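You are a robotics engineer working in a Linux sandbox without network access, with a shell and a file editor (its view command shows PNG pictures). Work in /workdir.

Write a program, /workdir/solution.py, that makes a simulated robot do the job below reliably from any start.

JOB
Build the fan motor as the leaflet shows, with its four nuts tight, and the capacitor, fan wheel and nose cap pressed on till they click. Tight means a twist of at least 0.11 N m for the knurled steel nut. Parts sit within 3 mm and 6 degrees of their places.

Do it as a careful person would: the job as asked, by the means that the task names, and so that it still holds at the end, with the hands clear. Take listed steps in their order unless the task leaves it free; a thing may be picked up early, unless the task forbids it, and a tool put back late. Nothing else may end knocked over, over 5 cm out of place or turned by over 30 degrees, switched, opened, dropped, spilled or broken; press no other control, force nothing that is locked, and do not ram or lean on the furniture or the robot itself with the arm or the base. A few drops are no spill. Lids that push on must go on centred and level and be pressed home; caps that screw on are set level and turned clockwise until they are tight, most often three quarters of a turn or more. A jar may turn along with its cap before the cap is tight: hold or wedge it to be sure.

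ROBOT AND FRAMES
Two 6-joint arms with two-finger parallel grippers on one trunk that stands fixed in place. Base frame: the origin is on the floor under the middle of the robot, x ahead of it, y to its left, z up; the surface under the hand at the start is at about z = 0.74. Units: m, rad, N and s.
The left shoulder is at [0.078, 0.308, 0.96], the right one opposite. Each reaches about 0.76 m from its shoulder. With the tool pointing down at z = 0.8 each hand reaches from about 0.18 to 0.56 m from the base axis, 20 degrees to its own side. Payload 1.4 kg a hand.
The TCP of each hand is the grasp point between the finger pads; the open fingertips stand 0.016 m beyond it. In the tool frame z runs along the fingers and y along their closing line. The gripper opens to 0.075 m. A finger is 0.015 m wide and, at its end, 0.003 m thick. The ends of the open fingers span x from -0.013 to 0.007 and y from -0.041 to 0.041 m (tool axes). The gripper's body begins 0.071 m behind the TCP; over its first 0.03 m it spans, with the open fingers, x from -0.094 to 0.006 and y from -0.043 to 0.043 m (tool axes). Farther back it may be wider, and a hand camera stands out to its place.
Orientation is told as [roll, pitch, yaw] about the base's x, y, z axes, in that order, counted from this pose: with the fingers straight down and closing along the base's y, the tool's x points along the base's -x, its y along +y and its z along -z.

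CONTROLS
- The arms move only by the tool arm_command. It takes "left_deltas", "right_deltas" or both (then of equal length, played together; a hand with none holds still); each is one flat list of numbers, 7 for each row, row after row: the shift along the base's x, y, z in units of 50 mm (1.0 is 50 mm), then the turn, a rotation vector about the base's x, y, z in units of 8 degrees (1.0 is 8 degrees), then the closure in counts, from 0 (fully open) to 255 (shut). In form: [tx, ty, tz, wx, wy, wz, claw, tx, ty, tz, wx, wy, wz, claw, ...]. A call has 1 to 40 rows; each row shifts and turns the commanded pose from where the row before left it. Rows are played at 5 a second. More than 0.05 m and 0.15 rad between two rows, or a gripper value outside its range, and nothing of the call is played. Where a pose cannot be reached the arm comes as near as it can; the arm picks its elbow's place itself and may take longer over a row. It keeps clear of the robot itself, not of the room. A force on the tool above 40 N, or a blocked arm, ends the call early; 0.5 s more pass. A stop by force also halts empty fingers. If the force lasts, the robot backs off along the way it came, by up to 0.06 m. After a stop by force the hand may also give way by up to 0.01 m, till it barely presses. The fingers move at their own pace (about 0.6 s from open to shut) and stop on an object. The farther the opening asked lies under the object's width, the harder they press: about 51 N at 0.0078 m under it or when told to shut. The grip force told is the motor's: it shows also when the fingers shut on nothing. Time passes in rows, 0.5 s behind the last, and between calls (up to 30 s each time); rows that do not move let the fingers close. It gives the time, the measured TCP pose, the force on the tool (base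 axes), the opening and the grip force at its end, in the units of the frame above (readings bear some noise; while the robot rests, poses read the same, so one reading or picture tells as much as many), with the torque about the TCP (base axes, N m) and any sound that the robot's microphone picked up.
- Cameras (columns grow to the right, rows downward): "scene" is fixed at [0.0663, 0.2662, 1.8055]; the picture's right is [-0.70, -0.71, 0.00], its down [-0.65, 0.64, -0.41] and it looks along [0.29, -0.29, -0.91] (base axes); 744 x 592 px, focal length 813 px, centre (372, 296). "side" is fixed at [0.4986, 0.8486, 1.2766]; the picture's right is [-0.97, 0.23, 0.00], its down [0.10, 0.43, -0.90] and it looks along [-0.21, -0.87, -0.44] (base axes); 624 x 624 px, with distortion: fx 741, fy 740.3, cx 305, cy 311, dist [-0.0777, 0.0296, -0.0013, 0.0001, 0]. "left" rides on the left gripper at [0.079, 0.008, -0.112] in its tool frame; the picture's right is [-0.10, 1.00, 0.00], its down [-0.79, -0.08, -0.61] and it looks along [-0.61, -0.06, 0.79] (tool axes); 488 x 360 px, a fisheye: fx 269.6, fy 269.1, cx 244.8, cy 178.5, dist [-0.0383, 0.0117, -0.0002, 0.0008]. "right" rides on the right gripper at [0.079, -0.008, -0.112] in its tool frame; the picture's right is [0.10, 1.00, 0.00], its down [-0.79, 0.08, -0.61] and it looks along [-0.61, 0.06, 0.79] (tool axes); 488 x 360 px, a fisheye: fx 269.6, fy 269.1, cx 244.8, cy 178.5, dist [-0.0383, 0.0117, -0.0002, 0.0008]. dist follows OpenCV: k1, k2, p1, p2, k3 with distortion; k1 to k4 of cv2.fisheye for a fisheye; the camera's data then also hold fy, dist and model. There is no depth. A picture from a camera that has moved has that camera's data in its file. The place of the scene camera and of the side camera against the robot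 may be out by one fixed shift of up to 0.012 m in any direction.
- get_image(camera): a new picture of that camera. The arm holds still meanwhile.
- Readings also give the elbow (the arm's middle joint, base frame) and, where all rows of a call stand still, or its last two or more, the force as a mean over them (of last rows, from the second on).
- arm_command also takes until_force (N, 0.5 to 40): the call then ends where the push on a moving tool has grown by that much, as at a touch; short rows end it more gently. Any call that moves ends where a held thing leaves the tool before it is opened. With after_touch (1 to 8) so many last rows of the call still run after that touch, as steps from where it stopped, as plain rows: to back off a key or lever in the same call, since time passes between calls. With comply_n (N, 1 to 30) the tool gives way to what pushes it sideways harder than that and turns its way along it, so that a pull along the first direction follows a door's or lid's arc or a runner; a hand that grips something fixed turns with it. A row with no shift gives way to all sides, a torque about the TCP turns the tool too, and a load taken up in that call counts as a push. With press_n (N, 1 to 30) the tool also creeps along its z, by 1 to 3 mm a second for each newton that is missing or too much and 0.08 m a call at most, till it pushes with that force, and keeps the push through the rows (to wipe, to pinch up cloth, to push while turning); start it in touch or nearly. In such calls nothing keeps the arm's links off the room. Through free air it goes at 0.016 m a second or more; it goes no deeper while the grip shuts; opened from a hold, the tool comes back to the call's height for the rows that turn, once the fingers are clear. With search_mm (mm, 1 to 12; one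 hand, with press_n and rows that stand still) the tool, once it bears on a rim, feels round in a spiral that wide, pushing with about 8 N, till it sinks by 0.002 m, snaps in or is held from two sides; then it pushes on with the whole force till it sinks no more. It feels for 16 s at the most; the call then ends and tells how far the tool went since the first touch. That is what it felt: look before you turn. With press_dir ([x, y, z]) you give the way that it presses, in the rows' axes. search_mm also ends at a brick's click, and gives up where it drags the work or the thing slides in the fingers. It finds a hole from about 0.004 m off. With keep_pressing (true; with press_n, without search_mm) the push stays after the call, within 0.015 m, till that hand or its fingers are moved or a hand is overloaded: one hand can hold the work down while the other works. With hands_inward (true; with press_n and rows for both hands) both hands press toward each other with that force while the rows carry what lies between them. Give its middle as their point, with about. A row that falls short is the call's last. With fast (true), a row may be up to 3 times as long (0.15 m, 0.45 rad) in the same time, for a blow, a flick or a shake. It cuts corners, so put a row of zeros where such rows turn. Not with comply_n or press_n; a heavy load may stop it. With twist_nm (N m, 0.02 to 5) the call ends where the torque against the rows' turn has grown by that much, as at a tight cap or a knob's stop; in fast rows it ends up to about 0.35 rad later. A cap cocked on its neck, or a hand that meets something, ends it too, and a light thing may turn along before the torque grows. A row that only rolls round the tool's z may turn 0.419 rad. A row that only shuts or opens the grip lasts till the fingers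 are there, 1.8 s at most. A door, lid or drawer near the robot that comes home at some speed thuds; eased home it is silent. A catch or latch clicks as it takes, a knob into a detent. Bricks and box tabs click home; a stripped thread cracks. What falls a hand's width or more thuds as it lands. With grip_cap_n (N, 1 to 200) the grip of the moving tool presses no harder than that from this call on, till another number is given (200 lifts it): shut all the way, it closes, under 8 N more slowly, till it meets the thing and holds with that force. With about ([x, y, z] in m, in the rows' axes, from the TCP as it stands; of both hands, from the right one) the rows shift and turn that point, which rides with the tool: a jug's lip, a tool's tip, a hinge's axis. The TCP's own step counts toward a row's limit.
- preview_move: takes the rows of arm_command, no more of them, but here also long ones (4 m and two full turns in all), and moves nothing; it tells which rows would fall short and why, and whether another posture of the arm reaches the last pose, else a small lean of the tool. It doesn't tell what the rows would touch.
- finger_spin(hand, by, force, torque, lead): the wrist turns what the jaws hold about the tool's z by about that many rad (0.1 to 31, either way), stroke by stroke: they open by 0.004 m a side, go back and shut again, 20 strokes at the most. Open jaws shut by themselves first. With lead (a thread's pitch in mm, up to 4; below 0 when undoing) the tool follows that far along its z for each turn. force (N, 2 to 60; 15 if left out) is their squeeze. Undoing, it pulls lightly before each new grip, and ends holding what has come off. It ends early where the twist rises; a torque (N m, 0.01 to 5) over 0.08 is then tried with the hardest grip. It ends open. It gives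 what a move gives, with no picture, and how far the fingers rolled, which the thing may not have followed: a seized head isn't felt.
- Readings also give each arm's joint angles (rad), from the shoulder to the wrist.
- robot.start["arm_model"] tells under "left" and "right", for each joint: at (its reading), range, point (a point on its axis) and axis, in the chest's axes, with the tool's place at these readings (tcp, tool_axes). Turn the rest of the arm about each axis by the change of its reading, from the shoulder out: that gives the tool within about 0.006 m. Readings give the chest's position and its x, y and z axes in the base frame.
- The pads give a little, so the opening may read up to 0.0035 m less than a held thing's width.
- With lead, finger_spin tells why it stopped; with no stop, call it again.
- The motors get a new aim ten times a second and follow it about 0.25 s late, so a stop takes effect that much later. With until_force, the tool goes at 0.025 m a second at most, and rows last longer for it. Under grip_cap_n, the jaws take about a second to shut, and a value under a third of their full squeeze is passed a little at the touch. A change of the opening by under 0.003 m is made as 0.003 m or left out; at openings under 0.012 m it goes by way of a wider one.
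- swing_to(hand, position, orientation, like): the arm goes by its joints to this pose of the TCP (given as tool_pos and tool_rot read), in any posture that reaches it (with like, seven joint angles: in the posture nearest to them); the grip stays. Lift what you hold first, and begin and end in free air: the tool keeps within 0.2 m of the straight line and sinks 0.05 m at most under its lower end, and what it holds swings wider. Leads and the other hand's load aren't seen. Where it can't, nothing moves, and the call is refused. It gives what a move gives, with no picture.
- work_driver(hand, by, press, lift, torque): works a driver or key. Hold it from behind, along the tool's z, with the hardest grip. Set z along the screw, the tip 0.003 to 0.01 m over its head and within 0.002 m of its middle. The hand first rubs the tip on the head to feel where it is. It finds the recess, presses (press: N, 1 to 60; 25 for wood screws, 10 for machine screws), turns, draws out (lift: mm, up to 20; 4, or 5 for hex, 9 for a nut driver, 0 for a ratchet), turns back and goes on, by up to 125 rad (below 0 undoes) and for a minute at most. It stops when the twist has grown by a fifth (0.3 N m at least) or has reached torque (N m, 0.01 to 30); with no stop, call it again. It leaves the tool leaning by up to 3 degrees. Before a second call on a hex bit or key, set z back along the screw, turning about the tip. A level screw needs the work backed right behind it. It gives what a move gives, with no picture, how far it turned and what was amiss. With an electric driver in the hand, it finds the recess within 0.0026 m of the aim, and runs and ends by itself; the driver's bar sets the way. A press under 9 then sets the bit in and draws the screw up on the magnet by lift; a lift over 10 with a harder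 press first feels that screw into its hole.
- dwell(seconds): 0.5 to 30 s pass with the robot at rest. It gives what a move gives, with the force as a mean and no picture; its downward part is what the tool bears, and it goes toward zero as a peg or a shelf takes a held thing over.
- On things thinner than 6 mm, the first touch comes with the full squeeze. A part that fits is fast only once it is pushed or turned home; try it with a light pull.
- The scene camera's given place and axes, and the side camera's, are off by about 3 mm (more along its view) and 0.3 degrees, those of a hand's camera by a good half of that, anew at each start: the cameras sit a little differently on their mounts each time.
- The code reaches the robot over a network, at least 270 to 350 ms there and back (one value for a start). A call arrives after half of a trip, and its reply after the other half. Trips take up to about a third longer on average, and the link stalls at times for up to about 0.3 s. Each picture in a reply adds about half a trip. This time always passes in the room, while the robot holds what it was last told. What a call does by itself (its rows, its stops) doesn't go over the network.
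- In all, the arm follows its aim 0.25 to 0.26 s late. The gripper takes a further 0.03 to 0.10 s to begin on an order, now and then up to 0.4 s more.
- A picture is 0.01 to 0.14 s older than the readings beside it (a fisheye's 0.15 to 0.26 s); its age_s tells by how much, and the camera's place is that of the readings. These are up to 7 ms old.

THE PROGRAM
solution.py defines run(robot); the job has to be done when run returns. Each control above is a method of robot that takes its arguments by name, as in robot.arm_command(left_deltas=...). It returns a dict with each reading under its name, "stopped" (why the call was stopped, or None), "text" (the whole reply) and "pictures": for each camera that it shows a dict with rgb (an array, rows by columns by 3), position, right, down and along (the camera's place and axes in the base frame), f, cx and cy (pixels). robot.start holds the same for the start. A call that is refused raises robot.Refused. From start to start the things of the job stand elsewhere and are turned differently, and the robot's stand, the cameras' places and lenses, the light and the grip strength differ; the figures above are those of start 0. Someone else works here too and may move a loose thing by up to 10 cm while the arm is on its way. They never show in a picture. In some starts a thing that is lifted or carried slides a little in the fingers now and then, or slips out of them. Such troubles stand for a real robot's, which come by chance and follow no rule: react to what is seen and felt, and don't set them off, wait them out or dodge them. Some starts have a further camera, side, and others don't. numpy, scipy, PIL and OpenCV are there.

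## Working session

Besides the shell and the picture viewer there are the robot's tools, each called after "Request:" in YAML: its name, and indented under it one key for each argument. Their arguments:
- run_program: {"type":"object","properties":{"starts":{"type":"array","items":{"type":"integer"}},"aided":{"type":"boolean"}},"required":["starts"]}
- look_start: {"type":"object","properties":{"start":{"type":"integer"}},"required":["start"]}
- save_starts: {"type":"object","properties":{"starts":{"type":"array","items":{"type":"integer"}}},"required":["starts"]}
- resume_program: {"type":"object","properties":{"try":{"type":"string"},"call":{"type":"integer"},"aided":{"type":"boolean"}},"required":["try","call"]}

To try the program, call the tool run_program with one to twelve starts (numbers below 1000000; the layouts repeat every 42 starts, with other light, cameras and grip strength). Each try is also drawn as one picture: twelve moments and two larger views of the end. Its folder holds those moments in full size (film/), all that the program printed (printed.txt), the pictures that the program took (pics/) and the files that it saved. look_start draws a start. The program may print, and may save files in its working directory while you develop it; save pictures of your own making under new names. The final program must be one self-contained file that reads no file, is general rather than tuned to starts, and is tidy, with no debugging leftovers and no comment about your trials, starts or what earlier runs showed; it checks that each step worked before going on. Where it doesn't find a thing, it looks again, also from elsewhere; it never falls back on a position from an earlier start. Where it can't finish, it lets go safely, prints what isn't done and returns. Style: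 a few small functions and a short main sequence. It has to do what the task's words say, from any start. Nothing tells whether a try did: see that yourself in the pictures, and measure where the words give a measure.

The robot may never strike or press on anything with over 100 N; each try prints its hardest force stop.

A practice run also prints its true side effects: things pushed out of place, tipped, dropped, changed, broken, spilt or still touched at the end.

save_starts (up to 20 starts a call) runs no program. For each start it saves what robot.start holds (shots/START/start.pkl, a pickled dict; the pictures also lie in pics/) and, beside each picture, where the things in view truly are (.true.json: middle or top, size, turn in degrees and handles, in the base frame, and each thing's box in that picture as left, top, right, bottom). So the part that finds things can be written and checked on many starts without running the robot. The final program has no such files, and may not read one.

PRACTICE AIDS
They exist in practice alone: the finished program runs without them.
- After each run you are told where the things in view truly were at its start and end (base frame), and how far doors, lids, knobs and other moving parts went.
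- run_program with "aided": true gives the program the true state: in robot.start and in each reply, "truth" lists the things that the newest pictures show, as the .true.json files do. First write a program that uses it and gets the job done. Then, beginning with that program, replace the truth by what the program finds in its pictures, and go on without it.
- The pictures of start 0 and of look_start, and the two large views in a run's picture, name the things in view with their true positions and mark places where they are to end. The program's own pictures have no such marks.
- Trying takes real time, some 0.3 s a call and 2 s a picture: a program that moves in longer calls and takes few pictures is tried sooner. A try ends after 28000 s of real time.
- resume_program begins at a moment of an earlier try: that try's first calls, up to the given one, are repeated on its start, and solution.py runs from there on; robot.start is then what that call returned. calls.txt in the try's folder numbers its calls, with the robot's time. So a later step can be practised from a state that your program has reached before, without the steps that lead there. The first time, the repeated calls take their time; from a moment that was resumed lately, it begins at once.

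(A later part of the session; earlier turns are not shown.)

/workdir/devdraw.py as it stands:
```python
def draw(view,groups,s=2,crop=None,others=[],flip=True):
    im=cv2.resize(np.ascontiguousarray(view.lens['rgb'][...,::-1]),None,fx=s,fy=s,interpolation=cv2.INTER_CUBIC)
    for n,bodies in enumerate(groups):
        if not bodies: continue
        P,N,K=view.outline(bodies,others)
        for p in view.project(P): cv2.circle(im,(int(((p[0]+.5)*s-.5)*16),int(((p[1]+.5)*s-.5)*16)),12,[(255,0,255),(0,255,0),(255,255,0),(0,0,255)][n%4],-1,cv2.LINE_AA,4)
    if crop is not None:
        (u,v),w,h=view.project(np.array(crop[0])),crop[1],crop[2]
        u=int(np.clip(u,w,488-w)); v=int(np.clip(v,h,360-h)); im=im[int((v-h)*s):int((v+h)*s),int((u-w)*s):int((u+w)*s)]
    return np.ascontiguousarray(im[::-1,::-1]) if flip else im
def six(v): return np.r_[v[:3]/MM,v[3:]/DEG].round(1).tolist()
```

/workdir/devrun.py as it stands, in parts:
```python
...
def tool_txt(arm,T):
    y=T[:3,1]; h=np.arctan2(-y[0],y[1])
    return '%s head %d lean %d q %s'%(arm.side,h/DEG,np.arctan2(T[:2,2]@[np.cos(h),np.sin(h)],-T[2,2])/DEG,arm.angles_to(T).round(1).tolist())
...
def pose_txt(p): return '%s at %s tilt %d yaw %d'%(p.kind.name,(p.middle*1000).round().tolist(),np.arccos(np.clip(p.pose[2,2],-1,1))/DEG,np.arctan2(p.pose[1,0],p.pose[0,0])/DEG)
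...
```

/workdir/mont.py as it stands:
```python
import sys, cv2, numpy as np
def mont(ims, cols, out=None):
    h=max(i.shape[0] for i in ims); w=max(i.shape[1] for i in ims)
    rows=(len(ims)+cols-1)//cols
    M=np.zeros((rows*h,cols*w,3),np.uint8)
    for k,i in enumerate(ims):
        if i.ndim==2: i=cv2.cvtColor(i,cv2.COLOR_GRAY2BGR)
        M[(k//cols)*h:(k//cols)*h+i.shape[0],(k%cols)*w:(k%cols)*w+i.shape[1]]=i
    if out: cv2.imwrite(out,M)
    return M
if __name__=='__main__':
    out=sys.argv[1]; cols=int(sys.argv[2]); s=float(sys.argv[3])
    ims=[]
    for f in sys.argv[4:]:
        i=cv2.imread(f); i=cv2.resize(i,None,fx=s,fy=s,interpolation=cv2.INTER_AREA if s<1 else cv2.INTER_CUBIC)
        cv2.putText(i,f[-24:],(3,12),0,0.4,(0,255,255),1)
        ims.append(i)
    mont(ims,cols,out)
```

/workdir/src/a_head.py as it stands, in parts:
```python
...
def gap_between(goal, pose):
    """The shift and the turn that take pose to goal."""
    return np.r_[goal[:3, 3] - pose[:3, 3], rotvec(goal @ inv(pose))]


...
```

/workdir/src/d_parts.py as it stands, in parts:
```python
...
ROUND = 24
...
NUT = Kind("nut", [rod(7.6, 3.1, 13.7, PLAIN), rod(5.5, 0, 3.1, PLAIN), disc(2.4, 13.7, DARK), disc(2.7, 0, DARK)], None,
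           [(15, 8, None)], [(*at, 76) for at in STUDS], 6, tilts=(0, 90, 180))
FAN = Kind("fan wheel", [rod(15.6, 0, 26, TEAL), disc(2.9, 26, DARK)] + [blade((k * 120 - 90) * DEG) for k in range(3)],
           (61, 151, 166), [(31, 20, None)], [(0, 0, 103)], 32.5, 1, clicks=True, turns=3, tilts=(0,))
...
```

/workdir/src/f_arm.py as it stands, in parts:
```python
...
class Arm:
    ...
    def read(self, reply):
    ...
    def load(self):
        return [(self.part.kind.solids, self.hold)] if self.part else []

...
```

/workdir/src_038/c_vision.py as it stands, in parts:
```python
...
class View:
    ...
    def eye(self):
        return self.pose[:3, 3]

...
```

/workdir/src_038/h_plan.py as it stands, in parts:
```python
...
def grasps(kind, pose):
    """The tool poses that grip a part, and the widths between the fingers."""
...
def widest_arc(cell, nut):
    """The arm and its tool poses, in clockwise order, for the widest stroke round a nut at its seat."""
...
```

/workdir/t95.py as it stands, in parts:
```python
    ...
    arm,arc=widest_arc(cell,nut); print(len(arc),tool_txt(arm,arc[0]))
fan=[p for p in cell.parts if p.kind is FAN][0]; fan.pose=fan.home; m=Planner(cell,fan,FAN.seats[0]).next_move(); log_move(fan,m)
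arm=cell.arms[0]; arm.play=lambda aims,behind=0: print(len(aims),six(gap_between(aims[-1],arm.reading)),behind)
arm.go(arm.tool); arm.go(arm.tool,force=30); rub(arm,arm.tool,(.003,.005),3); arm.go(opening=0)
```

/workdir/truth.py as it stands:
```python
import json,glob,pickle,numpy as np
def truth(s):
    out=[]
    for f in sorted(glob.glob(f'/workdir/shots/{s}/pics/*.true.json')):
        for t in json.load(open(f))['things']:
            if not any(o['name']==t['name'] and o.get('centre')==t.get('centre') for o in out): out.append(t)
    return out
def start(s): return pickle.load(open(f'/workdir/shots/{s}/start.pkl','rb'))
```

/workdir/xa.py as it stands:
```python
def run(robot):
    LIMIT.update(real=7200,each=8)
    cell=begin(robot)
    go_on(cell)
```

```bash
cd /workdir && cat > t96.py <<'E'
exec(open('dev.py').read())
log=print
cell=load(R,'runs/038_start91/ck_trouble733.pkl'); print(six(gap_between(cell.motor,np.eye(4))))
for a in cell.arms: a.part=None
for p in cell.parts: print(p.kind.name,pose_txt(p),p.seat is not None)
for nut in [p for p in cell.parts if p.kind is NUT]:
    t=grasps(NUT, cell.motor @ nut.seat)[0]; print(t.shape, ROUND)
    try:
        arm,arc=widest_arc(cell,nut); print(len(arc),tool_txt(arm,arc[0]))
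    except Trouble as e: print(e)
E
time python3 t96.py
```

```text
[11.3, -4.1, 3.5, -1.2, -4.5, 8.2]
nut nut at [20.0, -30.0, 84.0] tilt 0 yaw -59 True
capacitor capacitor at [-0.0, -68.0, 32.0] tilt 0 yaw 0 True
bearing plate bearing plate at [10.0, -4.0, 80.0] tilt 0 yaw 7 True
felt ring felt ring at [-0.0, 0.0, 21.0] tilt 0 yaw 179 True
fan wheel fan wheel at [-3.0, 1.0, 161.0] tilt 0 yaw 0 False
core core at [0.0, -0.0, 45.0] tilt 0 yaw 0 True
bronze bush bronze bush at [0.0, 0.0, 20.0] tilt 0 yaw 30 True
red collar red collar at [-0.0, 0.0, 62.0] tilt 0 yaw 29 True
sleeve sleeve at [21.0, -29.0, 63.0] tilt 0 yaw -29 True
sleeve sleeve at [-22.0, 31.0, 63.0] tilt 0 yaw 150 True
sleeve sleeve at [20.0, 30.0, 63.0] tilt 0 yaw -75 True
sleeve sleeve at [-21.0, -30.0, 63.0] tilt 0 yaw -14 True
nut nut at [-22.0, 30.0, 84.0] tilt 0 yaw 90 True
nut nut at [20.0, 30.0, 84.0] tilt 0 yaw 165 True
nut nut at [-22.0, -30.0, 84.0] tilt 0 yaw -14 True
rotor rotor at [-1.0, 0.0, 46.0] tilt 0 yaw -29 True
nose cap nose cap at [-46.0, -443.0, -3.0] tilt 151 yaw 5 False
(456, 4, 4) 24
no hand has room to turn a nut
(456, 4, 4) 24
no hand has room to turn a nut
(456, 4, 4) 24
no hand has room to turn a nut
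(456, 4, 4) 24
no hand has room to turn a nut
real	0m6.148s
user	0m6.252s
sys	0m0.093s
```

```bash
cd /workdir && python3 - <<'E'
s=open('t95.py').read()
s=s.replace("for nut in [p for p in cell.parts if p.kind is NUT]:","fan=[p for p in cell.parts if p.kind is FAN][0]; fan.pose=fan.home\nfor nut in [p for p in cell.parts if p.kind is NUT]:")
open('t95.py','w').write(s)
E
time python3 t95.py; python3 build.py devdraw.py devrun.py xa.py; python3 lint.py | tail -20; cat devrun.py; cat build.py
```

```text
felt ring at [1.0, 0.0, 23.0] tilt 0 yaw -179
  in seat? felt ring 0.78 0.72 lift -1.8
[('felt ring at [0.0, 0.0, 19.0] tilt 0 yaw 0', True)]
[1.0, 0.0, 0.0, 0.0, 0.0, 0.0]
the motor has moved
[11.0, -4.0, 3.5, -1.1, -4.0, 8.0]
[11.3, -4.1, 3.5, -1.2, -4.5, 8.2]
8 right head 23 lean 0 q [0.4, 0.7, -0.2, 1.1, -0.0, 0.0]
11 left head 23 lean 35 q [-1.0, 0.8, -0.4, 1.0, 0.6, -1.4]
9 right head 113 lean 0 q [0.7, 0.6, -0.0, 0.9, 0.0, -1.3]
10 right head 113 lean 35 q [0.2, 0.4, 0.3, 0.9, 0.7, -1.8]
MOVE seat 1.3 fan wheel at [10.0, -309.0, 18.0] tilt 0 yaw 0 right head 0 lean 15 q [-0.4, 0.5, 0.4, 0.4, 0.1, -0.3] -> right head 8 lean 19 q [0.5, 0.3, 0.2, 0.7, -0.1, 0.4] 
1 [0.5, -0.2, 1.8, 0.1, -0.1, 0.1] 0.04
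1 [3.2, 2.4, -9.8, -0.1, 0.6, -0.0] 0.19
20 [0.8, 0.1, 0.6, 0.1, -0.0, 0.1] 0.055
1 [0.7, -0.2, 2.4, 0.1, -0.1, 0.2] 0.04
unused local most in swept_hand
unused local force in push_torques
unused local places in weight_torques
unused local views in over_seat
unused local known in over_seat
unused local stand in angles_to
unused local point in hand_poses
unused local leans in hand_poses
unused local but in built
unused local world in cross
unused local turn in survey
unused local pose in spun
unused local goals in best
unused local drops in watch
unused local circle in rub
unused local N in draw
unused local K in draw
unused globals ['NAME', 'sys', 'run', 'os', 'skew']
unused defs ['skew', 'run', 'run', '__getattr__']
unused attrs ['old']
import pickle, time, os, sys, traceback
np.set_printoptions(suppress=True,linewidth=200)
T0=time.time(); LIMIT=dict(troubles=2,each=1,real=3600)
class Spy:
    def __init__(s,r,n=0): s._r=r; s.n=n; s.start=r.start; s.Refused=r.Refused; s.t=0
    def __getattr__(s,name):
        f=getattr(s._r,name)
        def g(**k):
            s.n+=1
            if time.time()-T0>LIMIT['real']: raise RuntimeError('out of real time')
            try: out=f(**k)
            except s.Refused as e: log('REFUSED',name,str(e)[:200]); s.n-=1; raise
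            s.t=out.get('time',s.t)
            if out.get('heard'): log('  HEARD',out['heard'],'call',s.n)
            return out
        return g
KINDS={k.name:k for k in STEPS}
def save(cell,name):
    st=dict(n=cell.robot.n,motor=cell.motor,parts=[(p.kind.name,p.pose,p.seat,p.home,p.quality) for p in cell.parts],
        arms=[{k:(cell.parts.index(v) if k=='part' and v else {a:b for a,b in v.items() if a!='pictures'} if k=='reply' else v) for k,v in a.__dict__.items() if k!='robot'} for a in cell.arms])
    pickle.dump(st,open(f'ck_{name}.pkl','wb')); log('CHECKPOINT',name,'call',cell.robot.n,'t',cell.robot.t,'real',round(time.time()-T0),'cpu',round(time.process_time()))
def load(robot,path):
    st=pickle.load(open(path,'rb')); cell=Cell.__new__(Cell); cell.robot=Spy(robot,st['n']); cell.motor=st['motor']; cell.parts=[]; cell.duds=[]; cell.failed=[]; cell.turns=itertools.cycle((.9,-.9,0))
    for n,pose,seat,*home in st['parts']: p=Part(KINDS[n],pose); p.quality=home[1] if len(home)>1 else .5; p.seat=p.bound=seat; p.home=home[0] if home else None; cell.parts.append(p)
    cell.arms=[]
    for d in st['arms']:
        a=Arm.__new__(Arm); a.__dict__.update(d); a.robot=cell.robot; a.__dict__.setdefault('lead',np.zeros(6)); a.__dict__.setdefault('clicked',False)
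        if a.part is not None: a.part=cell.parts[a.part]
        a.adopt(a.errors,a.doubt); cell.arms.append(a)
    return cell
def tool_txt(arm,T):
    y=T[:3,1]; h=np.arctan2(-y[0],y[1])
    return '%s head %d lean %d q %s'%(arm.side,h/DEG,np.arctan2(T[:2,2]@[np.cos(h),np.sin(h)],-T[2,2])/DEG,arm.angles_to(T).round(1).tolist())
SHOTS=[]; NAME=['x']
LOG=open('log.txt','w') if 'dev' not in globals() else None
def log(*a):
    if LOG: print(*a,file=LOG,flush=True)
def pose_txt(p): return '%s at %s tilt %d yaw %d'%(p.kind.name,(p.middle*1000).round().tolist(),np.arccos(np.clip(p.pose[2,2],-1,1))/DEG,np.arctan2(p.pose[1,0],p.pose[0,0])/DEG)
def log_move(part,m):
    direct=m.way=='seat'
    if m.arm: log('MOVE',m.way,'%.1f'%m.cost,pose_txt(part),tool_txt(m.arm,part.pose@inv(m.hold)),'->',tool_txt(m.arm,m.goal@inv(m.hold)),'' if direct else pose_txt(Part(part.kind,m.goal)))
def keep_views(views,name): pickle.dump([({k:(cv2.imencode('.png',x)[1] if k=='rgb' else x) for k,x in v.lens.items()},v.pose,[p for _,p in v.riders]) for v in views],open(name,'wb'))
def log_survey(cell,views):
    for p in cell.loose(): log('  found',pose_txt(p),'q %.2f'%p.quality)
    keep_views(views,'views_%d.pkl'%cell.robot.n); save(cell,'survey%d'%cell.robot.n)
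def log_found(cell,views,part):
    p=cell.parts[0]; new=p.kind is part.kind and p.seat is None and not hasattr(p,'old'); log('  again',pose_txt(p) if new else 'none','q %.2f'%p.quality)
    for q in cell.parts: q.old=1
    keep_views(views,'views_%d.pkl'%cell.robot.n)
    for v in views: log_shot(cell,v,p if new else part,'again')
def log_trouble(cell,t):
    log('TROUBLE',t,'call',cell.robot.n); save(cell,'trouble%d'%cell.robot.n); LIMIT['troubles']-=1
    if LIMIT['troubles']<0: raise RuntimeError('too many troubles')
def log_shot(cell,view,part,text,pose=None):
    if not LOG: return
    pose=part.pose if pose is None else pose
    with open('poses.pkl','ab') as f: pickle.dump((cell.robot.n,text,view.pose,[p for _,p in view.riders],part.kind.name,pose,cell.motor),f)
    r=max(40,min(80,int(part.kind.radius*1000*2.2)))
    im=draw(view,[[(part.kind.solids,pose)]],100/r,(carry(pose,part.kind.middle),r,r),[]); im=cv2.resize(im,(200,200))
    cv2.putText(im,'%d %s'%(cell.robot.n,text),(3,13),0,.45,(0,255,255),1,cv2.LINE_AA); SHOTS.append(im)
def dump(name='shots.jpg',cols=7):
    if not SHOTS: return
    M=np.zeros(((len(SHOTS)+cols-1)//cols*200,cols*200,3),np.uint8)
    for k,i in enumerate(SHOTS): M[k//cols*200:k//cols*200+200,k%cols*200:k%cols*200+200]=i
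    cv2.imwrite(name,M); SHOTS.clear()
def chatty():
    loc=Arm.locate
    def locate(self,*a,**k):
        fit,st=loc(self,*a,**k); log('   look q %.2f n %d'%(fit.quality,fit.count),six(fit.step)); return fit,st
    Arm.locate=locate
def go_on(cell,only=None,stop=None):
    """dev main loop: installs what is not yet seated"""
    for n,(kind,k) in enumerate([(kind,k) for kind in STEPS for k in range(len(kind.seats))]):
        if k<sum(p.kind is kind and p.seat is not None for p in cell.parts) or only and kind not in only: continue
        name='%02d%s'%(n,kind.name.split()[-1]); log('=====',name)
        LIMIT['troubles']=LIMIT['each']
        try: install(cell,kind,kind.seats[k])
        except Exception as e:
            log('FAILED',traceback.format_exc()); print('FAILED',name,repr(e)); save(cell,'fail')
            if kind not in (CAPACITOR,FELT) or 'real time' in repr(e): return
            try: clear_hands(cell)
            except Exception as e: log('FAILED',traceback.format_exc()); return
        finally: dump('s_%s.jpg'%name)
        save(cell,name)
        if stop and name.startswith(stop): break
    for arm in cell.arms: cell.park(arm)
    print('done')
def begin(robot):
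    cell=Cell(Spy(robot)); cell.find_bench(); chatty(); return cell
import sys,glob
s=''.join(open(f).read() for f in sorted(glob.glob('/workdir/src/*.py')))
for f in sys.argv[1:]: s+='\n'+open(f).read()
open('/workdir/solution.py','w').write(s.rstrip()+'\n'); compile(s,'solution.py','exec')
real	0m5.502s
user	0m5.628s
sys	0m0.076s
```

Request:
run_program:
  starts: [943862,79859,853462,8913,645944,20134,522695,451293,698054,807383,719322,729160]
  aided: false

```text
start 943862: the program ran to its end; ended at 2393 s after 950 calls; force stops 0; side effects: none; picture: runs/039_start943862/film.png
truly, at the start (base frame, m): bronze bush middle [0.528, -0.113, 0.759], turned 16.0 degrees; oil felt ring middle [0.429, -0.02, 0.762], turned -90.0 degrees; wound motor core middle [0.484, 0.09, 0.769], turned -90.0 degrees; motor rotor middle [0.299, 0.003, 0.813], turned -122.0 degrees; red shaft collar middle [0.486, 0.006, 0.757], turned -107.0 degrees; black stud sleeve middle [0.371, 0.186, 0.76], turned 144.0 degrees; black stud sleeve middle [0.288, -0.176, 0.76], turned -62.0 degrees; black stud sleeve middle [0.397, 0.023, 0.76], turned 103.0 degrees; black stud sleeve middle [0.288, -0.067, 0.76], turned -31.0 degrees; bearing plate middle [0.499, -0.33, 0.769], turned -90.0 degrees; knurled steel nut middle [0.245, -0.317, 0.758], turned 153.0 degrees; knurled steel nut middle [0.41, -0.368, 0.758], turned -4.0 degrees; knurled steel nut middle [0.34, -0.543, 0.758], turned -41.0 degrees; knurled steel nut middle [0.355, -0.402, 0.758], turned 87.0 degrees; black run capacitor middle [0.386, -0.313, 0.77], turned -90.0 degrees; teal fan wheel middle [0.449, -0.498, 0.769], turned -89.0 degrees
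truly, at the end (base frame, m): bronze bush middle [0.439, -0.16, 0.769], turned 45.0 degrees; oil felt ring middle [0.439, -0.16, 0.772], turned -88.0 degrees; wound motor core middle [0.44, -0.16, 0.796], turned -91.0 degrees; motor rotor middle [0.439, -0.16, 0.825], turned -168.0 degrees; red shaft collar middle [0.439, -0.16, 0.813], turned -110.0 degrees; black stud sleeve middle [0.459, -0.189, 0.814], turned -173.0 degrees; black stud sleeve middle [0.46, -0.13, 0.814], turned -76.0 degrees; black stud sleeve middle [0.418, -0.129, 0.814], turned 105.0 degrees; black stud sleeve middle [0.418, -0.189, 0.814], turned -51.0 degrees; bearing plate middle [0.44, -0.16, 0.831], turned -91.0 degrees; knurled steel nut middle [0.418, -0.129, 0.834], turned -125.0 degrees; knurled steel nut middle [0.418, -0.189, 0.834], turned -20.0 degrees; knurled steel nut middle [0.46, -0.19, 0.834], turned -68.0 degrees; knurled steel nut middle [0.46, -0.13, 0.834], turned 115.0 degrees; black run capacitor middle [0.386, -0.313, 0.769], turned -90.0 degrees; teal fan wheel middle [0.439, -0.168, 0.868], turned -90.0 degrees
FAILED 01capacitor Lost('no capacitor is to be seen')
done

start 79859: the program ran to its end; ended at 2415 s after 1032 calls; force stops 0; side effects: none; picture: runs/039_start79859/film.png
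truly, at the start (base frame, m): bronze bush middle [0.509, 0.027, 0.759], turned 143.0 degrees; oil felt ring middle [0.529, 0.08, 0.762], turned -90.0 degrees; wound motor core middle [0.436, 0.137, 0.769], turned 74.0 degrees; motor rotor middle [0.514, 0.205, 0.813], turned -157.0 degrees; red shaft collar middle [0.621, -0.017, 0.757], turned -121.0 degrees; black stud sleeve middle [0.424, 0.23, 0.76], turned 86.0 degrees; black stud sleeve middle [0.411, -0.007, 0.76], turned -174.0 degrees; black stud sleeve middle [0.375, -0.141, 0.76], turned -81.0 degrees; black stud sleeve middle [0.399, 0.057, 0.76], turned -145.0 degrees; bearing plate middle [0.599, -0.23, 0.769], turned -90.0 degrees; knurled steel nut middle [0.346, -0.2, 0.758], turned 111.0 degrees; knurled steel nut middle [0.488, -0.252, 0.758], turned 116.0 degrees; knurled steel nut middle [0.389, -0.304, 0.758], turned -90.0 degrees; knurled steel nut middle [0.424, -0.461, 0.758], turned 98.0 degrees; black run capacitor middle [0.463, -0.192, 0.758], turned 128.0 degrees; teal fan wheel middle [0.549, -0.378, 0.77], turned -90.0 degrees
truly, at the end (base frame, m): bronze bush middle [0.54, -0.06, 0.769], turned 175.0 degrees; oil felt ring middle [0.539, -0.06, 0.772], turned -107.0 degrees; wound motor core middle [0.539, -0.061, 0.796], turned 90.0 degrees; motor rotor middle [0.54, -0.06, 0.825], turned 157.0 degrees; red shaft collar middle [0.539, -0.06, 0.813], turned -105.0 degrees; black stud sleeve middle [0.518, -0.09, 0.814], turned 91.0 degrees; black stud sleeve middle [0.56, -0.09, 0.814], turned -146.0 degrees; black stud sleeve middle [0.518, -0.03, 0.814], turned -67.0 degrees; black stud sleeve middle [0.561, -0.03, 0.814], turned -150.0 degrees; bearing plate middle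 [0.54, -0.06, 0.831], turned -91.0 degrees; knurled steel nut middle [0.561, -0.09, 0.834], turned 100.0 degrees; knurled steel nut middle [0.519, -0.09, 0.834], turned 59.0 degrees; knurled steel nut middle [0.519, -0.03, 0.834], turned -121.0 degrees; knurled steel nut middle [0.561, -0.03, 0.834], turned 98.0 degrees; black run capacitor middle [0.54, -0.128, 0.78], turned 90.0 degrees; teal fan wheel middle [0.54, -0.067, 0.868], turned -90.0 degrees
done

start 853462: the program ran to its end; ended at 2209 s after 961 calls; force stops 0; side effects: none; picture: runs/039_start853462/film.png
truly, at the start (base frame, m): bronze bush middle [0.394, -0.042, 0.759], turned 167.0 degrees; oil felt ring middle [0.479, 0.03, 0.762], turned -90.0 degrees; wound motor core middle [0.382, -0.117, 0.769], turned 74.0 degrees; motor rotor middle [0.323, -0.016, 0.813], turned 67.0 degrees; red shaft collar middle [0.556, -0.025, 0.757], turned -130.0 degrees; black stud sleeve middle [0.532, 0.244, 0.76], turned -36.0 degrees; black stud sleeve middle [0.501, 0.152, 0.76], turned 79.0 degrees; black stud sleeve middle [0.384, -0.011, 0.76], turned -24.0 degrees; black stud sleeve middle [0.496, 0.072, 0.76], turned 27.0 degrees; bearing plate middle [0.549, -0.28, 0.769], turned -90.0 degrees; knurled steel nut middle [0.304, -0.234, 0.758], turned 94.0 degrees; knurled steel nut middle [0.436, -0.294, 0.758], turned 100.0 degrees; knurled steel nut middle [0.396, -0.502, 0.758], turned -10.0 degrees; knurled steel nut middle [0.382, -0.552, 0.747], turned -122.0 degrees; black run capacitor middle [0.296, -0.128, 0.758], turned -163.0 degrees; teal fan wheel middle [0.512, -0.441, 0.767], turned 104.0 degrees
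truly, at the end (base frame, m): bronze bush middle [0.489, -0.109, 0.769], turned -164.0 degrees; oil felt ring middle [0.489, -0.109, 0.772], turned -108.0 degrees; wound motor core middle [0.489, -0.11, 0.796], turned 90.0 degrees; motor rotor middle [0.49, -0.109, 0.825], turned 51.0 degrees; red shaft collar middle [0.489, -0.109, 0.813], turned 169.0 degrees; black stud sleeve middle [0.469, -0.139, 0.814], turned -67.0 degrees; black stud sleeve middle [0.469, -0.079, 0.814], turned 66.0 degrees; black stud sleeve middle [0.51, -0.139, 0.814], turned -101.0 degrees; black stud sleeve middle [0.511, -0.079, 0.814], turned -50.0 degrees; bearing plate middle [0.49, -0.109, 0.831], turned -92.0 degrees; knurled steel nut middle [0.51, -0.139, 0.834], turned -31.0 degrees; knurled steel nut middle [0.469, -0.079, 0.834], turned -10.0 degrees; knurled steel nut middle [0.511, -0.079, 0.834], turned 26.0 degrees; knurled steel nut middle [0.468, -0.139, 0.834], turned -127.0 degrees; black run capacitor middle [0.489, -0.177, 0.78], turned 89.0 degrees; teal fan wheel middle [0.483, -0.105, 0.868], turned 150.0 degrees
trying again: the red collar is not where it was
trying again: the hand is pushed aside as it turns a nut
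done

start 8913: the program ran to its end; ended at 2715 s after 1160 calls; force stops 0; side effects: none; picture: runs/039_start8913/film.png
truly, at the start (base frame, m): bronze bush middle [0.474, -0.094, 0.759], turned -76.0 degrees; oil felt ring middle [0.529, 0.08, 0.762], turned -90.0 degrees; wound motor core middle [0.584, 0.19, 0.769], turned -90.0 degrees; motor rotor middle [0.398, 0.013, 0.813], turned -6.0 degrees; red shaft collar middle [0.455, 0.105, 0.757], turned 81.0 degrees; black stud sleeve middle [0.427, 0.27, 0.76], turned 57.0 degrees; black stud sleeve middle [0.424, -0.121, 0.76], turned 7.0 degrees; black stud sleeve middle [0.395, -0.168, 0.76], turned -9.0 degrees; black stud sleeve middle [0.492, 0.122, 0.76], turned -62.0 degrees; bearing plate middle [0.599, -0.23, 0.769], turned -90.0 degrees; knurled steel nut middle [0.355, 0.04, 0.758], turned -65.0 degrees; knurled steel nut middle [0.531, -0.278, 0.758], turned -4.0 degrees; knurled steel nut middle [0.396, -0.447, 0.758], turned -179.0 degrees; knurled steel nut middle [0.441, -0.43, 0.758], turned -159.0 degrees; black run capacitor middle [0.517, -0.181, 0.758], turned -67.0 degrees; teal fan wheel middle [0.549, -0.378, 0.77], turned -90.0 degrees
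truly, at the end (base frame, m): bronze bush middle [0.539, -0.061, 0.769], turned -31.0 degrees; oil felt ring middle [0.54, -0.061, 0.772], turned -87.0 degrees; wound motor core middle [0.539, -0.06, 0.796], turned -90.0 degrees; motor rotor middle [0.54, -0.06, 0.825], turned -27.0 degrees; red shaft collar middle [0.539, -0.06, 0.814], turned 29.0 degrees; black stud sleeve middle [0.518, -0.09, 0.814], turned 38.0 degrees; black stud sleeve middle [0.56, -0.09, 0.814], turned 22.0 degrees; black stud sleeve middle [0.518, -0.03, 0.814], turned 10.0 degrees; black stud sleeve middle [0.561, -0.031, 0.814], turned -59.0 degrees; bearing plate middle [0.54, -0.06, 0.831], turned -91.0 degrees; knurled steel nut middle [0.519, -0.03, 0.834], turned -92.0 degrees; knurled steel nut middle [0.56, -0.091, 0.834], turned 5.0 degrees; knurled steel nut middle [0.518, -0.09, 0.834], turned 134.0 degrees; knurled steel nut middle [0.561, -0.031, 0.834], turned -149.0 degrees; black run capacitor middle [0.539, -0.128, 0.78], turned 89.0 degrees; teal fan wheel middle [0.54, -0.067, 0.868], turned -90.0 degrees
trying again: the nut lies in another way
trying again: the nose cap does not go in
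done

start 645944: the program ran to its end; ended at 2656 s after 1082 calls; force stops 0; side effects: none; picture: runs/039_start645944/film.png
truly, at the start (base frame, m): bronze bush middle [0.632, -0.048, 0.759], turned 21.0 degrees; oil felt ring middle [0.529, 0.08, 0.762], turned -90.0 degrees; wound motor core middle [0.604, 0.139, 0.769], turned 171.0 degrees; motor rotor middle [0.392, 0.182, 0.813], turned -29.0 degrees; red shaft collar middle [0.44, 0.099, 0.757], turned -67.0 degrees; black stud sleeve middle [0.522, 0.294, 0.76], turned -52.0 degrees; black stud sleeve middle [0.489, 0.123, 0.76], turned -38.0 degrees; black stud sleeve middle [0.384, -0.063, 0.76], turned -115.0 degrees; black stud sleeve middle [0.464, -0.17, 0.76], turned -41.0 degrees; bearing plate middle [0.599, -0.23, 0.769], turned -90.0 degrees; knurled steel nut middle [0.346, -0.102, 0.758], turned -79.0 degrees; knurled steel nut middle [0.433, -0.248, 0.758], turned 170.0 degrees; knurled steel nut middle [0.413, -0.367, 0.758], turned 149.0 degrees; knurled steel nut middle [0.398, -0.44, 0.758], turned -123.0 degrees; black run capacitor middle [0.499, -0.215, 0.769], turned -90.0 degrees; teal fan wheel middle [0.533, -0.444, 0.765], turned 109.0 degrees
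truly, at the end (base frame, m): bronze bush middle [0.54, -0.06, 0.769], turned 29.0 degrees; oil felt ring middle [0.54, -0.06, 0.772], turned -137.0 degrees; wound motor core middle [0.54, -0.061, 0.796], turned -91.0 degrees; motor rotor middle [0.541, -0.06, 0.825], turned -75.0 degrees; red shaft collar middle [0.541, -0.06, 0.813], turned -66.0 degrees; black stud sleeve middle [0.52, -0.03, 0.814], turned -65.0 degrees; black stud sleeve middle [0.56, -0.09, 0.814], turned -23.0 degrees; black stud sleeve middle [0.562, -0.03, 0.814], turned -101.0 degrees; black stud sleeve middle [0.518, -0.089, 0.814], turned -26.0 degrees; bearing plate middle [0.54, -0.06, 0.831], turned -91.0 degrees; knurled steel nut middle [0.561, -0.09, 0.834], turned -126.0 degrees; knurled steel nut middle [0.519, -0.03, 0.834], turned 124.0 degrees; knurled steel nut middle [0.561, -0.03, 0.834], turned 121.0 degrees; knurled steel nut middle [0.519, -0.09, 0.834], turned -163.0 degrees; black run capacitor middle [0.539, -0.128, 0.78], turned -91.0 degrees; teal fan wheel middle [0.534, -0.056, 0.868], turned 150.0 degrees
trying again: the sleeve is not where it was
trying again: the nut lies in another way
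trying again: the nut lies in another way
done

start 20134: the program ran to its end; ended at 2470 s after 1022 calls; force stops 0; side effects: none; picture: runs/039_start20134/film.png
truly, at the start (base frame, m): bronze bush middle [0.303, -0.045, 0.759], turned -147.0 degrees; oil felt ring middle [0.379, 0.08, 0.762], turned -90.0 degrees; wound motor core middle [0.466, 0.151, 0.769], turned -71.0 degrees; motor rotor middle [0.256, -0.047, 0.813], turned 79.0 degrees; red shaft collar middle [0.355, 0.039, 0.757], turned 10.0 degrees; black stud sleeve middle [0.449, 0.266, 0.76], turned 45.0 degrees; black stud sleeve middle [0.366, 0.181, 0.76], turned 3.0 degrees; black stud sleeve middle [0.277, 0.088, 0.76], turned 162.0 degrees; black stud sleeve middle [0.334, -0.195, 0.76], turned 176.0 degrees; bearing plate middle [0.449, -0.23, 0.769], turned -90.0 degrees; knurled steel nut middle [0.296, -0.216, 0.758], turned -22.0 degrees; knurled steel nut middle [0.184, -0.423, 0.747], turned -133.0 degrees; knurled steel nut middle [0.29, -0.348, 0.758], turned -154.0 degrees; knurled steel nut middle [0.245, -0.416, 0.758], turned 3.0 degrees; black run capacitor middle [0.183, 0.068, 0.754], turned 180.0 degrees; teal fan wheel middle [0.399, -0.378, 0.77], turned -90.0 degrees
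truly, at the end (base frame, m): bronze bush middle [0.389, -0.059, 0.769], turned -152.0 degrees; oil felt ring middle [0.389, -0.059, 0.772], turned 91.0 degrees; wound motor core middle [0.389, -0.059, 0.796], turned -90.0 degrees; motor rotor middle [0.39, -0.058, 0.825], turned 63.0 degrees; red shaft collar middle [0.39, -0.059, 0.813], turned 25.0 degrees; black stud sleeve middle [0.368, -0.089, 0.814], turned -56.0 degrees; black stud sleeve middle [0.368, -0.03, 0.814], turned -28.0 degrees; black stud sleeve middle [0.41, -0.03, 0.814], turned -121.0 degrees; black stud sleeve middle [0.409, -0.09, 0.814], turned 2.0 degrees; bearing plate middle [0.389, -0.059, 0.831], turned -90.0 degrees; knurled steel nut middle [0.41, -0.089, 0.834], turned -143.0 degrees; knurled steel nut middle [0.368, -0.089, 0.834], turned 136.0 degrees; knurled steel nut middle [0.369, -0.029, 0.834], turned -130.0 degrees; knurled steel nut middle [0.411, -0.029, 0.834], turned 78.0 degrees; black run capacitor middle [0.389, -0.127, 0.78], turned 90.0 degrees; teal fan wheel middle [0.39, -0.066, 0.868], turned -90.0 degrees
trying again: the left arm stopped in row 3 (left hand): the held thing left the tool; the commanded pose is now the measured one
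done

start 522695: the program ran to its end; ended at 2265 s after 987 calls; force stops 0; side effects: none; picture: runs/039_start522695/film.png
truly, at the start (base frame, m): bronze bush middle [0.406, -0.066, 0.759], turned -104.0 degrees; oil felt ring middle [0.479, -0.02, 0.762], turned -90.0 degrees; wound motor core middle [0.565, 0.108, 0.769], turned -135.0 degrees; motor rotor middle [0.344, -0.103, 0.813], turned 77.0 degrees; red shaft collar middle [0.58, -0.009, 0.757], turned 179.0 degrees; black stud sleeve middle [0.452, 0.157, 0.76], turned -80.0 degrees; black stud sleeve middle [0.463, 0.026, 0.76], turned 20.0 degrees; black stud sleeve middle [0.396, 0.08, 0.76], turned -36.0 degrees; black stud sleeve middle [0.352, 0.033, 0.76], turned 11.0 degrees; bearing plate middle [0.549, -0.33, 0.769], turned -90.0 degrees; knurled steel nut middle [0.305, -0.271, 0.758], turned 39.0 degrees; knurled steel nut middle [0.316, -0.422, 0.758], turned -4.0 degrees; knurled steel nut middle [0.367, -0.553, 0.758], turned -125.0 degrees; knurled steel nut middle [0.37, -0.486, 0.758], turned 64.0 degrees; black run capacitor middle [0.313, -0.223, 0.758], turned 105.0 degrees; teal fan wheel middle [0.499, -0.477, 0.77], turned -90.0 degrees
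truly, at the end (base frame, m): bronze bush middle [0.489, -0.159, 0.769], turned -120.0 degrees; oil felt ring middle [0.489, -0.16, 0.772], turned -88.0 degrees; wound motor core middle [0.489, -0.16, 0.796], turned -90.0 degrees; motor rotor middle [0.489, -0.159, 0.825], turned 61.0 degrees; red shaft collar middle [0.489, -0.159, 0.813], turned 135.0 degrees; black stud sleeve middle [0.468, -0.129, 0.814], turned -139.0 degrees; black stud sleeve middle [0.509, -0.189, 0.814], turned -58.0 degrees; black stud sleeve middle [0.51, -0.129, 0.814], turned -23.0 degrees; black stud sleeve middle [0.468, -0.189, 0.814], turned 41.0 degrees; bearing plate middle [0.489, -0.159, 0.831], turned -90.0 degrees; knurled steel nut middle [0.51, -0.13, 0.834], turned 10.0 degrees; knurled steel nut middle [0.468, -0.129, 0.834], turned 17.0 degrees; knurled steel nut middle [0.468, -0.189, 0.834], turned -123.0 degrees; knurled steel nut middle [0.51, -0.19, 0.834], turned -79.0 degrees; black run capacitor middle [0.489, -0.228, 0.78], turned 90.0 degrees; teal fan wheel middle [0.489, -0.167, 0.868], turned -90.0 degrees
done

start 451293: the program ran to its end; ended at 2378 s after 974 calls; force stops 0; side effects: none; picture: runs/039_start451293/film.png
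truly, at the start (base frame, m): bronze bush middle [0.633, 0.025, 0.759], turned 67.0 degrees; oil felt ring middle [0.529, 0.13, 0.762], turned -90.0 degrees; wound motor core middle [0.591, 0.264, 0.769], turned -112.0 degrees; motor rotor middle [0.509, 0.203, 0.813], turned -118.0 degrees; red shaft collar middle [0.556, 0.07, 0.757], turned -30.0 degrees; black stud sleeve middle [0.386, 0.374, 0.76], turned -173.0 degrees; black stud sleeve middle [0.441, 0.222, 0.76], turned -13.0 degrees; black stud sleeve middle [0.388, 0.059, 0.76], turned 111.0 degrees; black stud sleeve middle [0.418, -0.007, 0.76], turned 113.0 degrees; bearing plate middle [0.599, -0.18, 0.769], turned -90.0 degrees; knurled steel nut middle [0.357, 0.01, 0.758], turned 99.0 degrees; knurled steel nut middle [0.489, -0.231, 0.758], turned -116.0 degrees; knurled steel nut middle [0.415, -0.34, 0.758], turned 95.0 degrees; knurled steel nut middle [0.484, -0.439, 0.747], turned -90.0 degrees; black run capacitor middle [0.424, -0.17, 0.758], turned 7.0 degrees; teal fan wheel middle [0.549, -0.327, 0.77], turned -90.0 degrees
truly, at the end (base frame, m): bronze bush middle [0.54, -0.01, 0.769], turned 21.0 degrees; oil felt ring middle [0.54, -0.01, 0.772], turned -136.0 degrees; wound motor core middle [0.539, -0.01, 0.796], turned 89.0 degrees; motor rotor middle [0.541, -0.01, 0.825], turned -148.0 degrees; red shaft collar middle [0.54, -0.009, 0.813], turned -11.0 degrees; black stud sleeve middle [0.518, -0.039, 0.814], turned 155.0 degrees; black stud sleeve middle [0.561, 0.02, 0.814], turned -61.0 degrees; black stud sleeve middle [0.519, 0.021, 0.814], turned 96.0 degrees; black stud sleeve middle [0.56, -0.04, 0.814], turned 113.0 degrees; bearing plate middle [0.54, -0.01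, 0.831], turned -91.0 degrees; knurled steel nut middle [0.518, -0.04, 0.834], turned 2.0 degrees; knurled steel nut middle [0.56, -0.04, 0.834], turned -103.0 degrees; knurled steel nut middle [0.519, 0.02, 0.834], turned 79.0 degrees; knurled steel nut middle [0.561, 0.02, 0.834], turned -19.0 degrees; black run capacitor middle [0.539, -0.078, 0.78], turned 89.0 degrees; teal fan wheel middle [0.541, -0.017, 0.868], turned -90.0 degrees
done

start 698054: the program ran to its end; ended at 3029 s after 1405 calls; force stops 0; side effects: none; picture: runs/039_start698054/film.png
truly, at the start (base frame, m): bronze bush middle [0.577, 0.158, 0.759], turned -18.0 degrees; oil felt ring middle [0.529, 0.13, 0.762], turned -90.0 degrees; wound motor core middle [0.391, 0.173, 0.769], turned 170.0 degrees; motor rotor middle [0.375, 0.081, 0.813], turned -139.0 degrees; red shaft collar middle [0.536, 0.078, 0.757], turned -82.0 degrees; black stud sleeve middle [0.547, 0.324, 0.76], turned 7.0 degrees; black stud sleeve middle [0.384, -0.022, 0.76], turned -138.0 degrees; black stud sleeve middle [0.636, 0.167, 0.76], turned -27.0 degrees; black stud sleeve middle [0.414, -0.011, 0.76], turned -158.0 degrees; bearing plate middle [0.599, -0.18, 0.769], turned -90.0 degrees; knurled steel nut middle [0.448, -0.156, 0.758], turned -134.0 degrees; knurled steel nut middle [0.357, -0.308, 0.758], turned 83.0 degrees; knurled steel nut middle [0.406, -0.256, 0.758], turned -84.0 degrees; knurled steel nut middle [0.42, -0.321, 0.758], turned 141.0 degrees; black run capacitor middle [0.363, -0.142, 0.758], turned 175.0 degrees; teal fan wheel middle [0.549, -0.328, 0.77], turned -90.0 degrees
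truly, at the end (base frame, m): bronze bush middle [0.54, -0.01, 0.769], turned -52.0 degrees; oil felt ring middle [0.54, -0.01, 0.772], turned -93.0 degrees; wound motor core middle [0.54, -0.011, 0.796], turned 90.0 degrees; motor rotor middle [0.54, -0.01, 0.825], turned 172.0 degrees; red shaft collar middle [0.54, -0.01, 0.813], turned -87.0 degrees; black stud sleeve middle [0.52, 0.02, 0.814], turned -39.0 degrees; black stud sleeve middle [0.561, -0.039, 0.814], turned 172.0 degrees; black stud sleeve middle [0.562, 0.019, 0.814], turned -74.0 degrees; black stud sleeve middle [0.52, -0.039, 0.814], turned -172.0 degrees; bearing plate middle [0.541, -0.01, 0.831], turned -91.0 degrees; knurled steel nut middle [0.519, -0.04, 0.834], turned 174.0 degrees; knurled steel nut middle [0.562, 0.02, 0.834], turned 54.0 degrees; knurled steel nut middle [0.561, -0.04, 0.834], turned -94.0 degrees; knurled steel nut middle [0.52, 0.02, 0.834], turned 125.0 degrees; black run capacitor middle [0.54, -0.078, 0.78], turned -90.0 degrees; teal fan wheel middle [0.54, -0.018, 0.868], turned -93.0 degrees
trying again: the capacitor lies in another way
trying again: the capacitor does not go in
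trying again: the sleeve is not where it was
trying again: the nose cap does not go in
done

start 807383: the program ran to its end; ended at 2415 s after 1042 calls; force stops 0; side effects: none; picture: runs/039_start807383/film.png
truly, at the start (base frame, m): bronze bush middle [0.509, 0.027, 0.759], turned 143.0 degrees; oil felt ring middle [0.529, 0.08, 0.762], turned -90.0 degrees; wound motor core middle [0.436, 0.137, 0.769], turned 74.0 degrees; motor rotor middle [0.514, 0.205, 0.813], turned -157.0 degrees; red shaft collar middle [0.621, -0.017, 0.757], turned -121.0 degrees; black stud sleeve middle [0.424, 0.23, 0.76], turned 86.0 degrees; black stud sleeve middle [0.411, -0.007, 0.76], turned -174.0 degrees; black stud sleeve middle [0.375, -0.141, 0.76], turned -81.0 degrees; black stud sleeve middle [0.399, 0.057, 0.76], turned -145.0 degrees; bearing plate middle [0.599, -0.23, 0.769], turned -90.0 degrees; knurled steel nut middle [0.346, -0.2, 0.758], turned 111.0 degrees; knurled steel nut middle [0.488, -0.252, 0.758], turned 116.0 degrees; knurled steel nut middle [0.389, -0.304, 0.758], turned -90.0 degrees; knurled steel nut middle [0.424, -0.461, 0.758], turned 98.0 degrees; black run capacitor middle [0.463, -0.192, 0.758], turned 128.0 degrees; teal fan wheel middle [0.549, -0.378, 0.77], turned -90.0 degrees
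truly, at the end (base frame, m): bronze bush middle [0.541, -0.06, 0.769], turned 173.0 degrees; oil felt ring middle [0.54, -0.06, 0.772], turned -105.0 degrees; wound motor core middle [0.54, -0.06, 0.796], turned 90.0 degrees; motor rotor middle [0.54, -0.06, 0.825], turned 156.0 degrees; red shaft collar middle [0.54, -0.061, 0.813], turned -109.0 degrees; black stud sleeve middle [0.519, -0.09, 0.814], turned 87.0 degrees; black stud sleeve middle [0.56, -0.09, 0.814], turned -160.0 degrees; black stud sleeve middle [0.561, -0.031, 0.814], turned -51.0 degrees; black stud sleeve middle [0.519, -0.03, 0.814], turned -158.0 degrees; bearing plate middle [0.541, -0.06, 0.831], turned -91.0 degrees; knurled steel nut middle [0.519, -0.03, 0.834], turned 77.0 degrees; knurled steel nut middle [0.519, -0.09, 0.834], turned 63.0 degrees; knurled steel nut middle [0.561, -0.09, 0.834], turned -94.0 degrees; knurled steel nut middle [0.561, -0.03, 0.834], turned 122.0 degrees; black run capacitor middle [0.54, -0.128, 0.78], turned 89.0 degrees; teal fan wheel middle [0.54, -0.068, 0.868], turned -90.0 degrees
done

start 719322: the program ran to its end; ended at 2755 s after 1083 calls; force stops 0; side effects: none; picture: runs/039_start719322/film.png
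truly, at the start (base frame, m): bronze bush middle [0.422, 0.089, 0.759], turned 103.0 degrees; oil felt ring middle [0.379, 0.08, 0.762], turned -90.0 degrees; wound motor core middle [0.434, 0.19, 0.769], turned -90.0 degrees; motor rotor middle [0.227, 0.124, 0.813], turned 95.0 degrees; red shaft collar middle [0.378, 0.026, 0.757], turned 163.0 degrees; black stud sleeve middle [0.437, 0.275, 0.76], turned -66.0 degrees; black stud sleeve middle [0.227, -0.024, 0.76], turned 7.0 degrees; black stud sleeve middle [0.279, 0.19, 0.76], turned 175.0 degrees; black stud sleeve middle [0.27, -0.005, 0.76], turned -27.0 degrees; bearing plate middle [0.449, -0.23, 0.769], turned -90.0 degrees; knurled steel nut middle [0.166, -0.093, 0.747], turned 26.0 degrees; knurled steel nut middle [0.168, -0.265, 0.747], turned -85.0 degrees; knurled steel nut middle [0.321, -0.501, 0.747], turned -122.0 degrees; knurled steel nut middle [0.239, -0.401, 0.758], turned -100.0 degrees; black run capacitor middle [0.349, -0.215, 0.769], turned -90.0 degrees; teal fan wheel middle [0.399, -0.378, 0.77], turned -90.0 degrees
truly, at the end (base frame, m): bronze bush middle [0.39, -0.059, 0.769], turned 71.0 degrees; oil felt ring middle [0.389, -0.059, 0.772], turned 89.0 degrees; wound motor core middle [0.389, -0.059, 0.796], turned -91.0 degrees; motor rotor middle [0.389, -0.059, 0.825], turned 93.0 degrees; red shaft collar middle [0.389, -0.059, 0.813], turned 111.0 degrees; black stud sleeve middle [0.367, -0.089, 0.814], turned -67.0 degrees; black stud sleeve middle [0.369, -0.03, 0.814], turned 96.0 degrees; black stud sleeve middle [0.411, -0.03, 0.814], turned 157.0 degrees; black stud sleeve middle [0.41, -0.09, 0.814], turned -104.0 degrees; bearing plate middle [0.39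, -0.059, 0.831], turned -91.0 degrees; knurled steel nut middle [0.411, -0.029, 0.834], turned 38.0 degrees; knurled steel nut middle [0.368, -0.089, 0.834], turned 25.0 degrees; knurled steel nut middle [0.369, -0.029, 0.834], turned 62.0 degrees; knurled steel nut middle [0.41, -0.089, 0.834], turned -94.0 degrees; black run capacitor middle [0.389, -0.127, 0.78], turned -91.0 degrees; teal fan wheel middle [0.389, -0.066, 0.868], turned -90.0 degrees
trying again: the nut lies in another way
trying again: the nut lies in another way
trying again: the nut lies in another way
done

start 729160: the program ran to its end; ended at 2267 s after 928 calls; force stops 0; side effects: none; picture: runs/039_start729160/film.png
truly, at the start (base frame, m): bronze bush middle [0.359, -0.124, 0.759], turned 1.0 degrees; oil felt ring middle [0.429, 0.03, 0.762], turned -90.0 degrees; wound motor core middle [0.474, 0.166, 0.769], turned 171.0 degrees; motor rotor middle [0.379, 0.14, 0.813], turned -90.0 degrees; red shaft collar middle [0.39, -0.002, 0.757], turned 179.0 degrees; black stud sleeve middle [0.297, 0.29, 0.749], turned -33.0 degrees; black stud sleeve middle [0.322, 0.089, 0.76], turned -164.0 degrees; black stud sleeve middle [0.378, 0.087, 0.76], turned -55.0 degrees; black stud sleeve middle [0.3, -0.09, 0.76], turned 136.0 degrees; bearing plate middle [0.499, -0.28, 0.769], turned -90.0 degrees; knurled steel nut middle [0.261, -0.212, 0.758], turned 165.0 degrees; knurled steel nut middle [0.252, -0.317, 0.758], turned 33.0 degrees; knurled steel nut middle [0.283, -0.508, 0.758], turned 129.0 degrees; knurled steel nut middle [0.365, -0.514, 0.758], turned 47.0 degrees; black run capacitor middle [0.235, -0.108, 0.755], turned -180.0 degrees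; teal fan wheel middle [0.466, -0.501, 0.765], turned 6.0 degrees
truly, at the end (base frame, m): bronze bush middle [0.438, -0.11, 0.769], turned 0.0 degrees; oil felt ring middle [0.438, -0.11, 0.772], turned 90.0 degrees; wound motor core middle [0.438, -0.11, 0.796], turned 90.0 degrees; motor rotor middle [0.439, -0.11, 0.825], turned -75.0 degrees; red shaft collar middle [0.438, -0.11, 0.813], turned 148.0 degrees; black stud sleeve middle [0.417, -0.139, 0.814], turned -6.0 degrees; black stud sleeve middle [0.418, -0.081, 0.814], turned -177.0 degrees; black stud sleeve middle [0.459, -0.14, 0.814], turned -139.0 degrees; black stud sleeve middle [0.46, -0.081, 0.814], turned 135.0 degrees; bearing plate middle [0.439, -0.11, 0.831], turned -91.0 degrees; knurled steel nut middle [0.459, -0.14, 0.834], turned 18.0 degrees; knurled steel nut middle [0.46, -0.08, 0.834], turned 121.0 degrees; knurled steel nut middle [0.418, -0.08, 0.834], turned 164.0 degrees; knurled steel nut middle [0.417, -0.14, 0.834], turned 51.0 degrees; black run capacitor middle [0.439, -0.178, 0.78], turned 90.0 degrees; teal fan wheel middle [0.445, -0.106, 0.868], turned 30.0 degrees
trying again: the arm does not get there
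done
```

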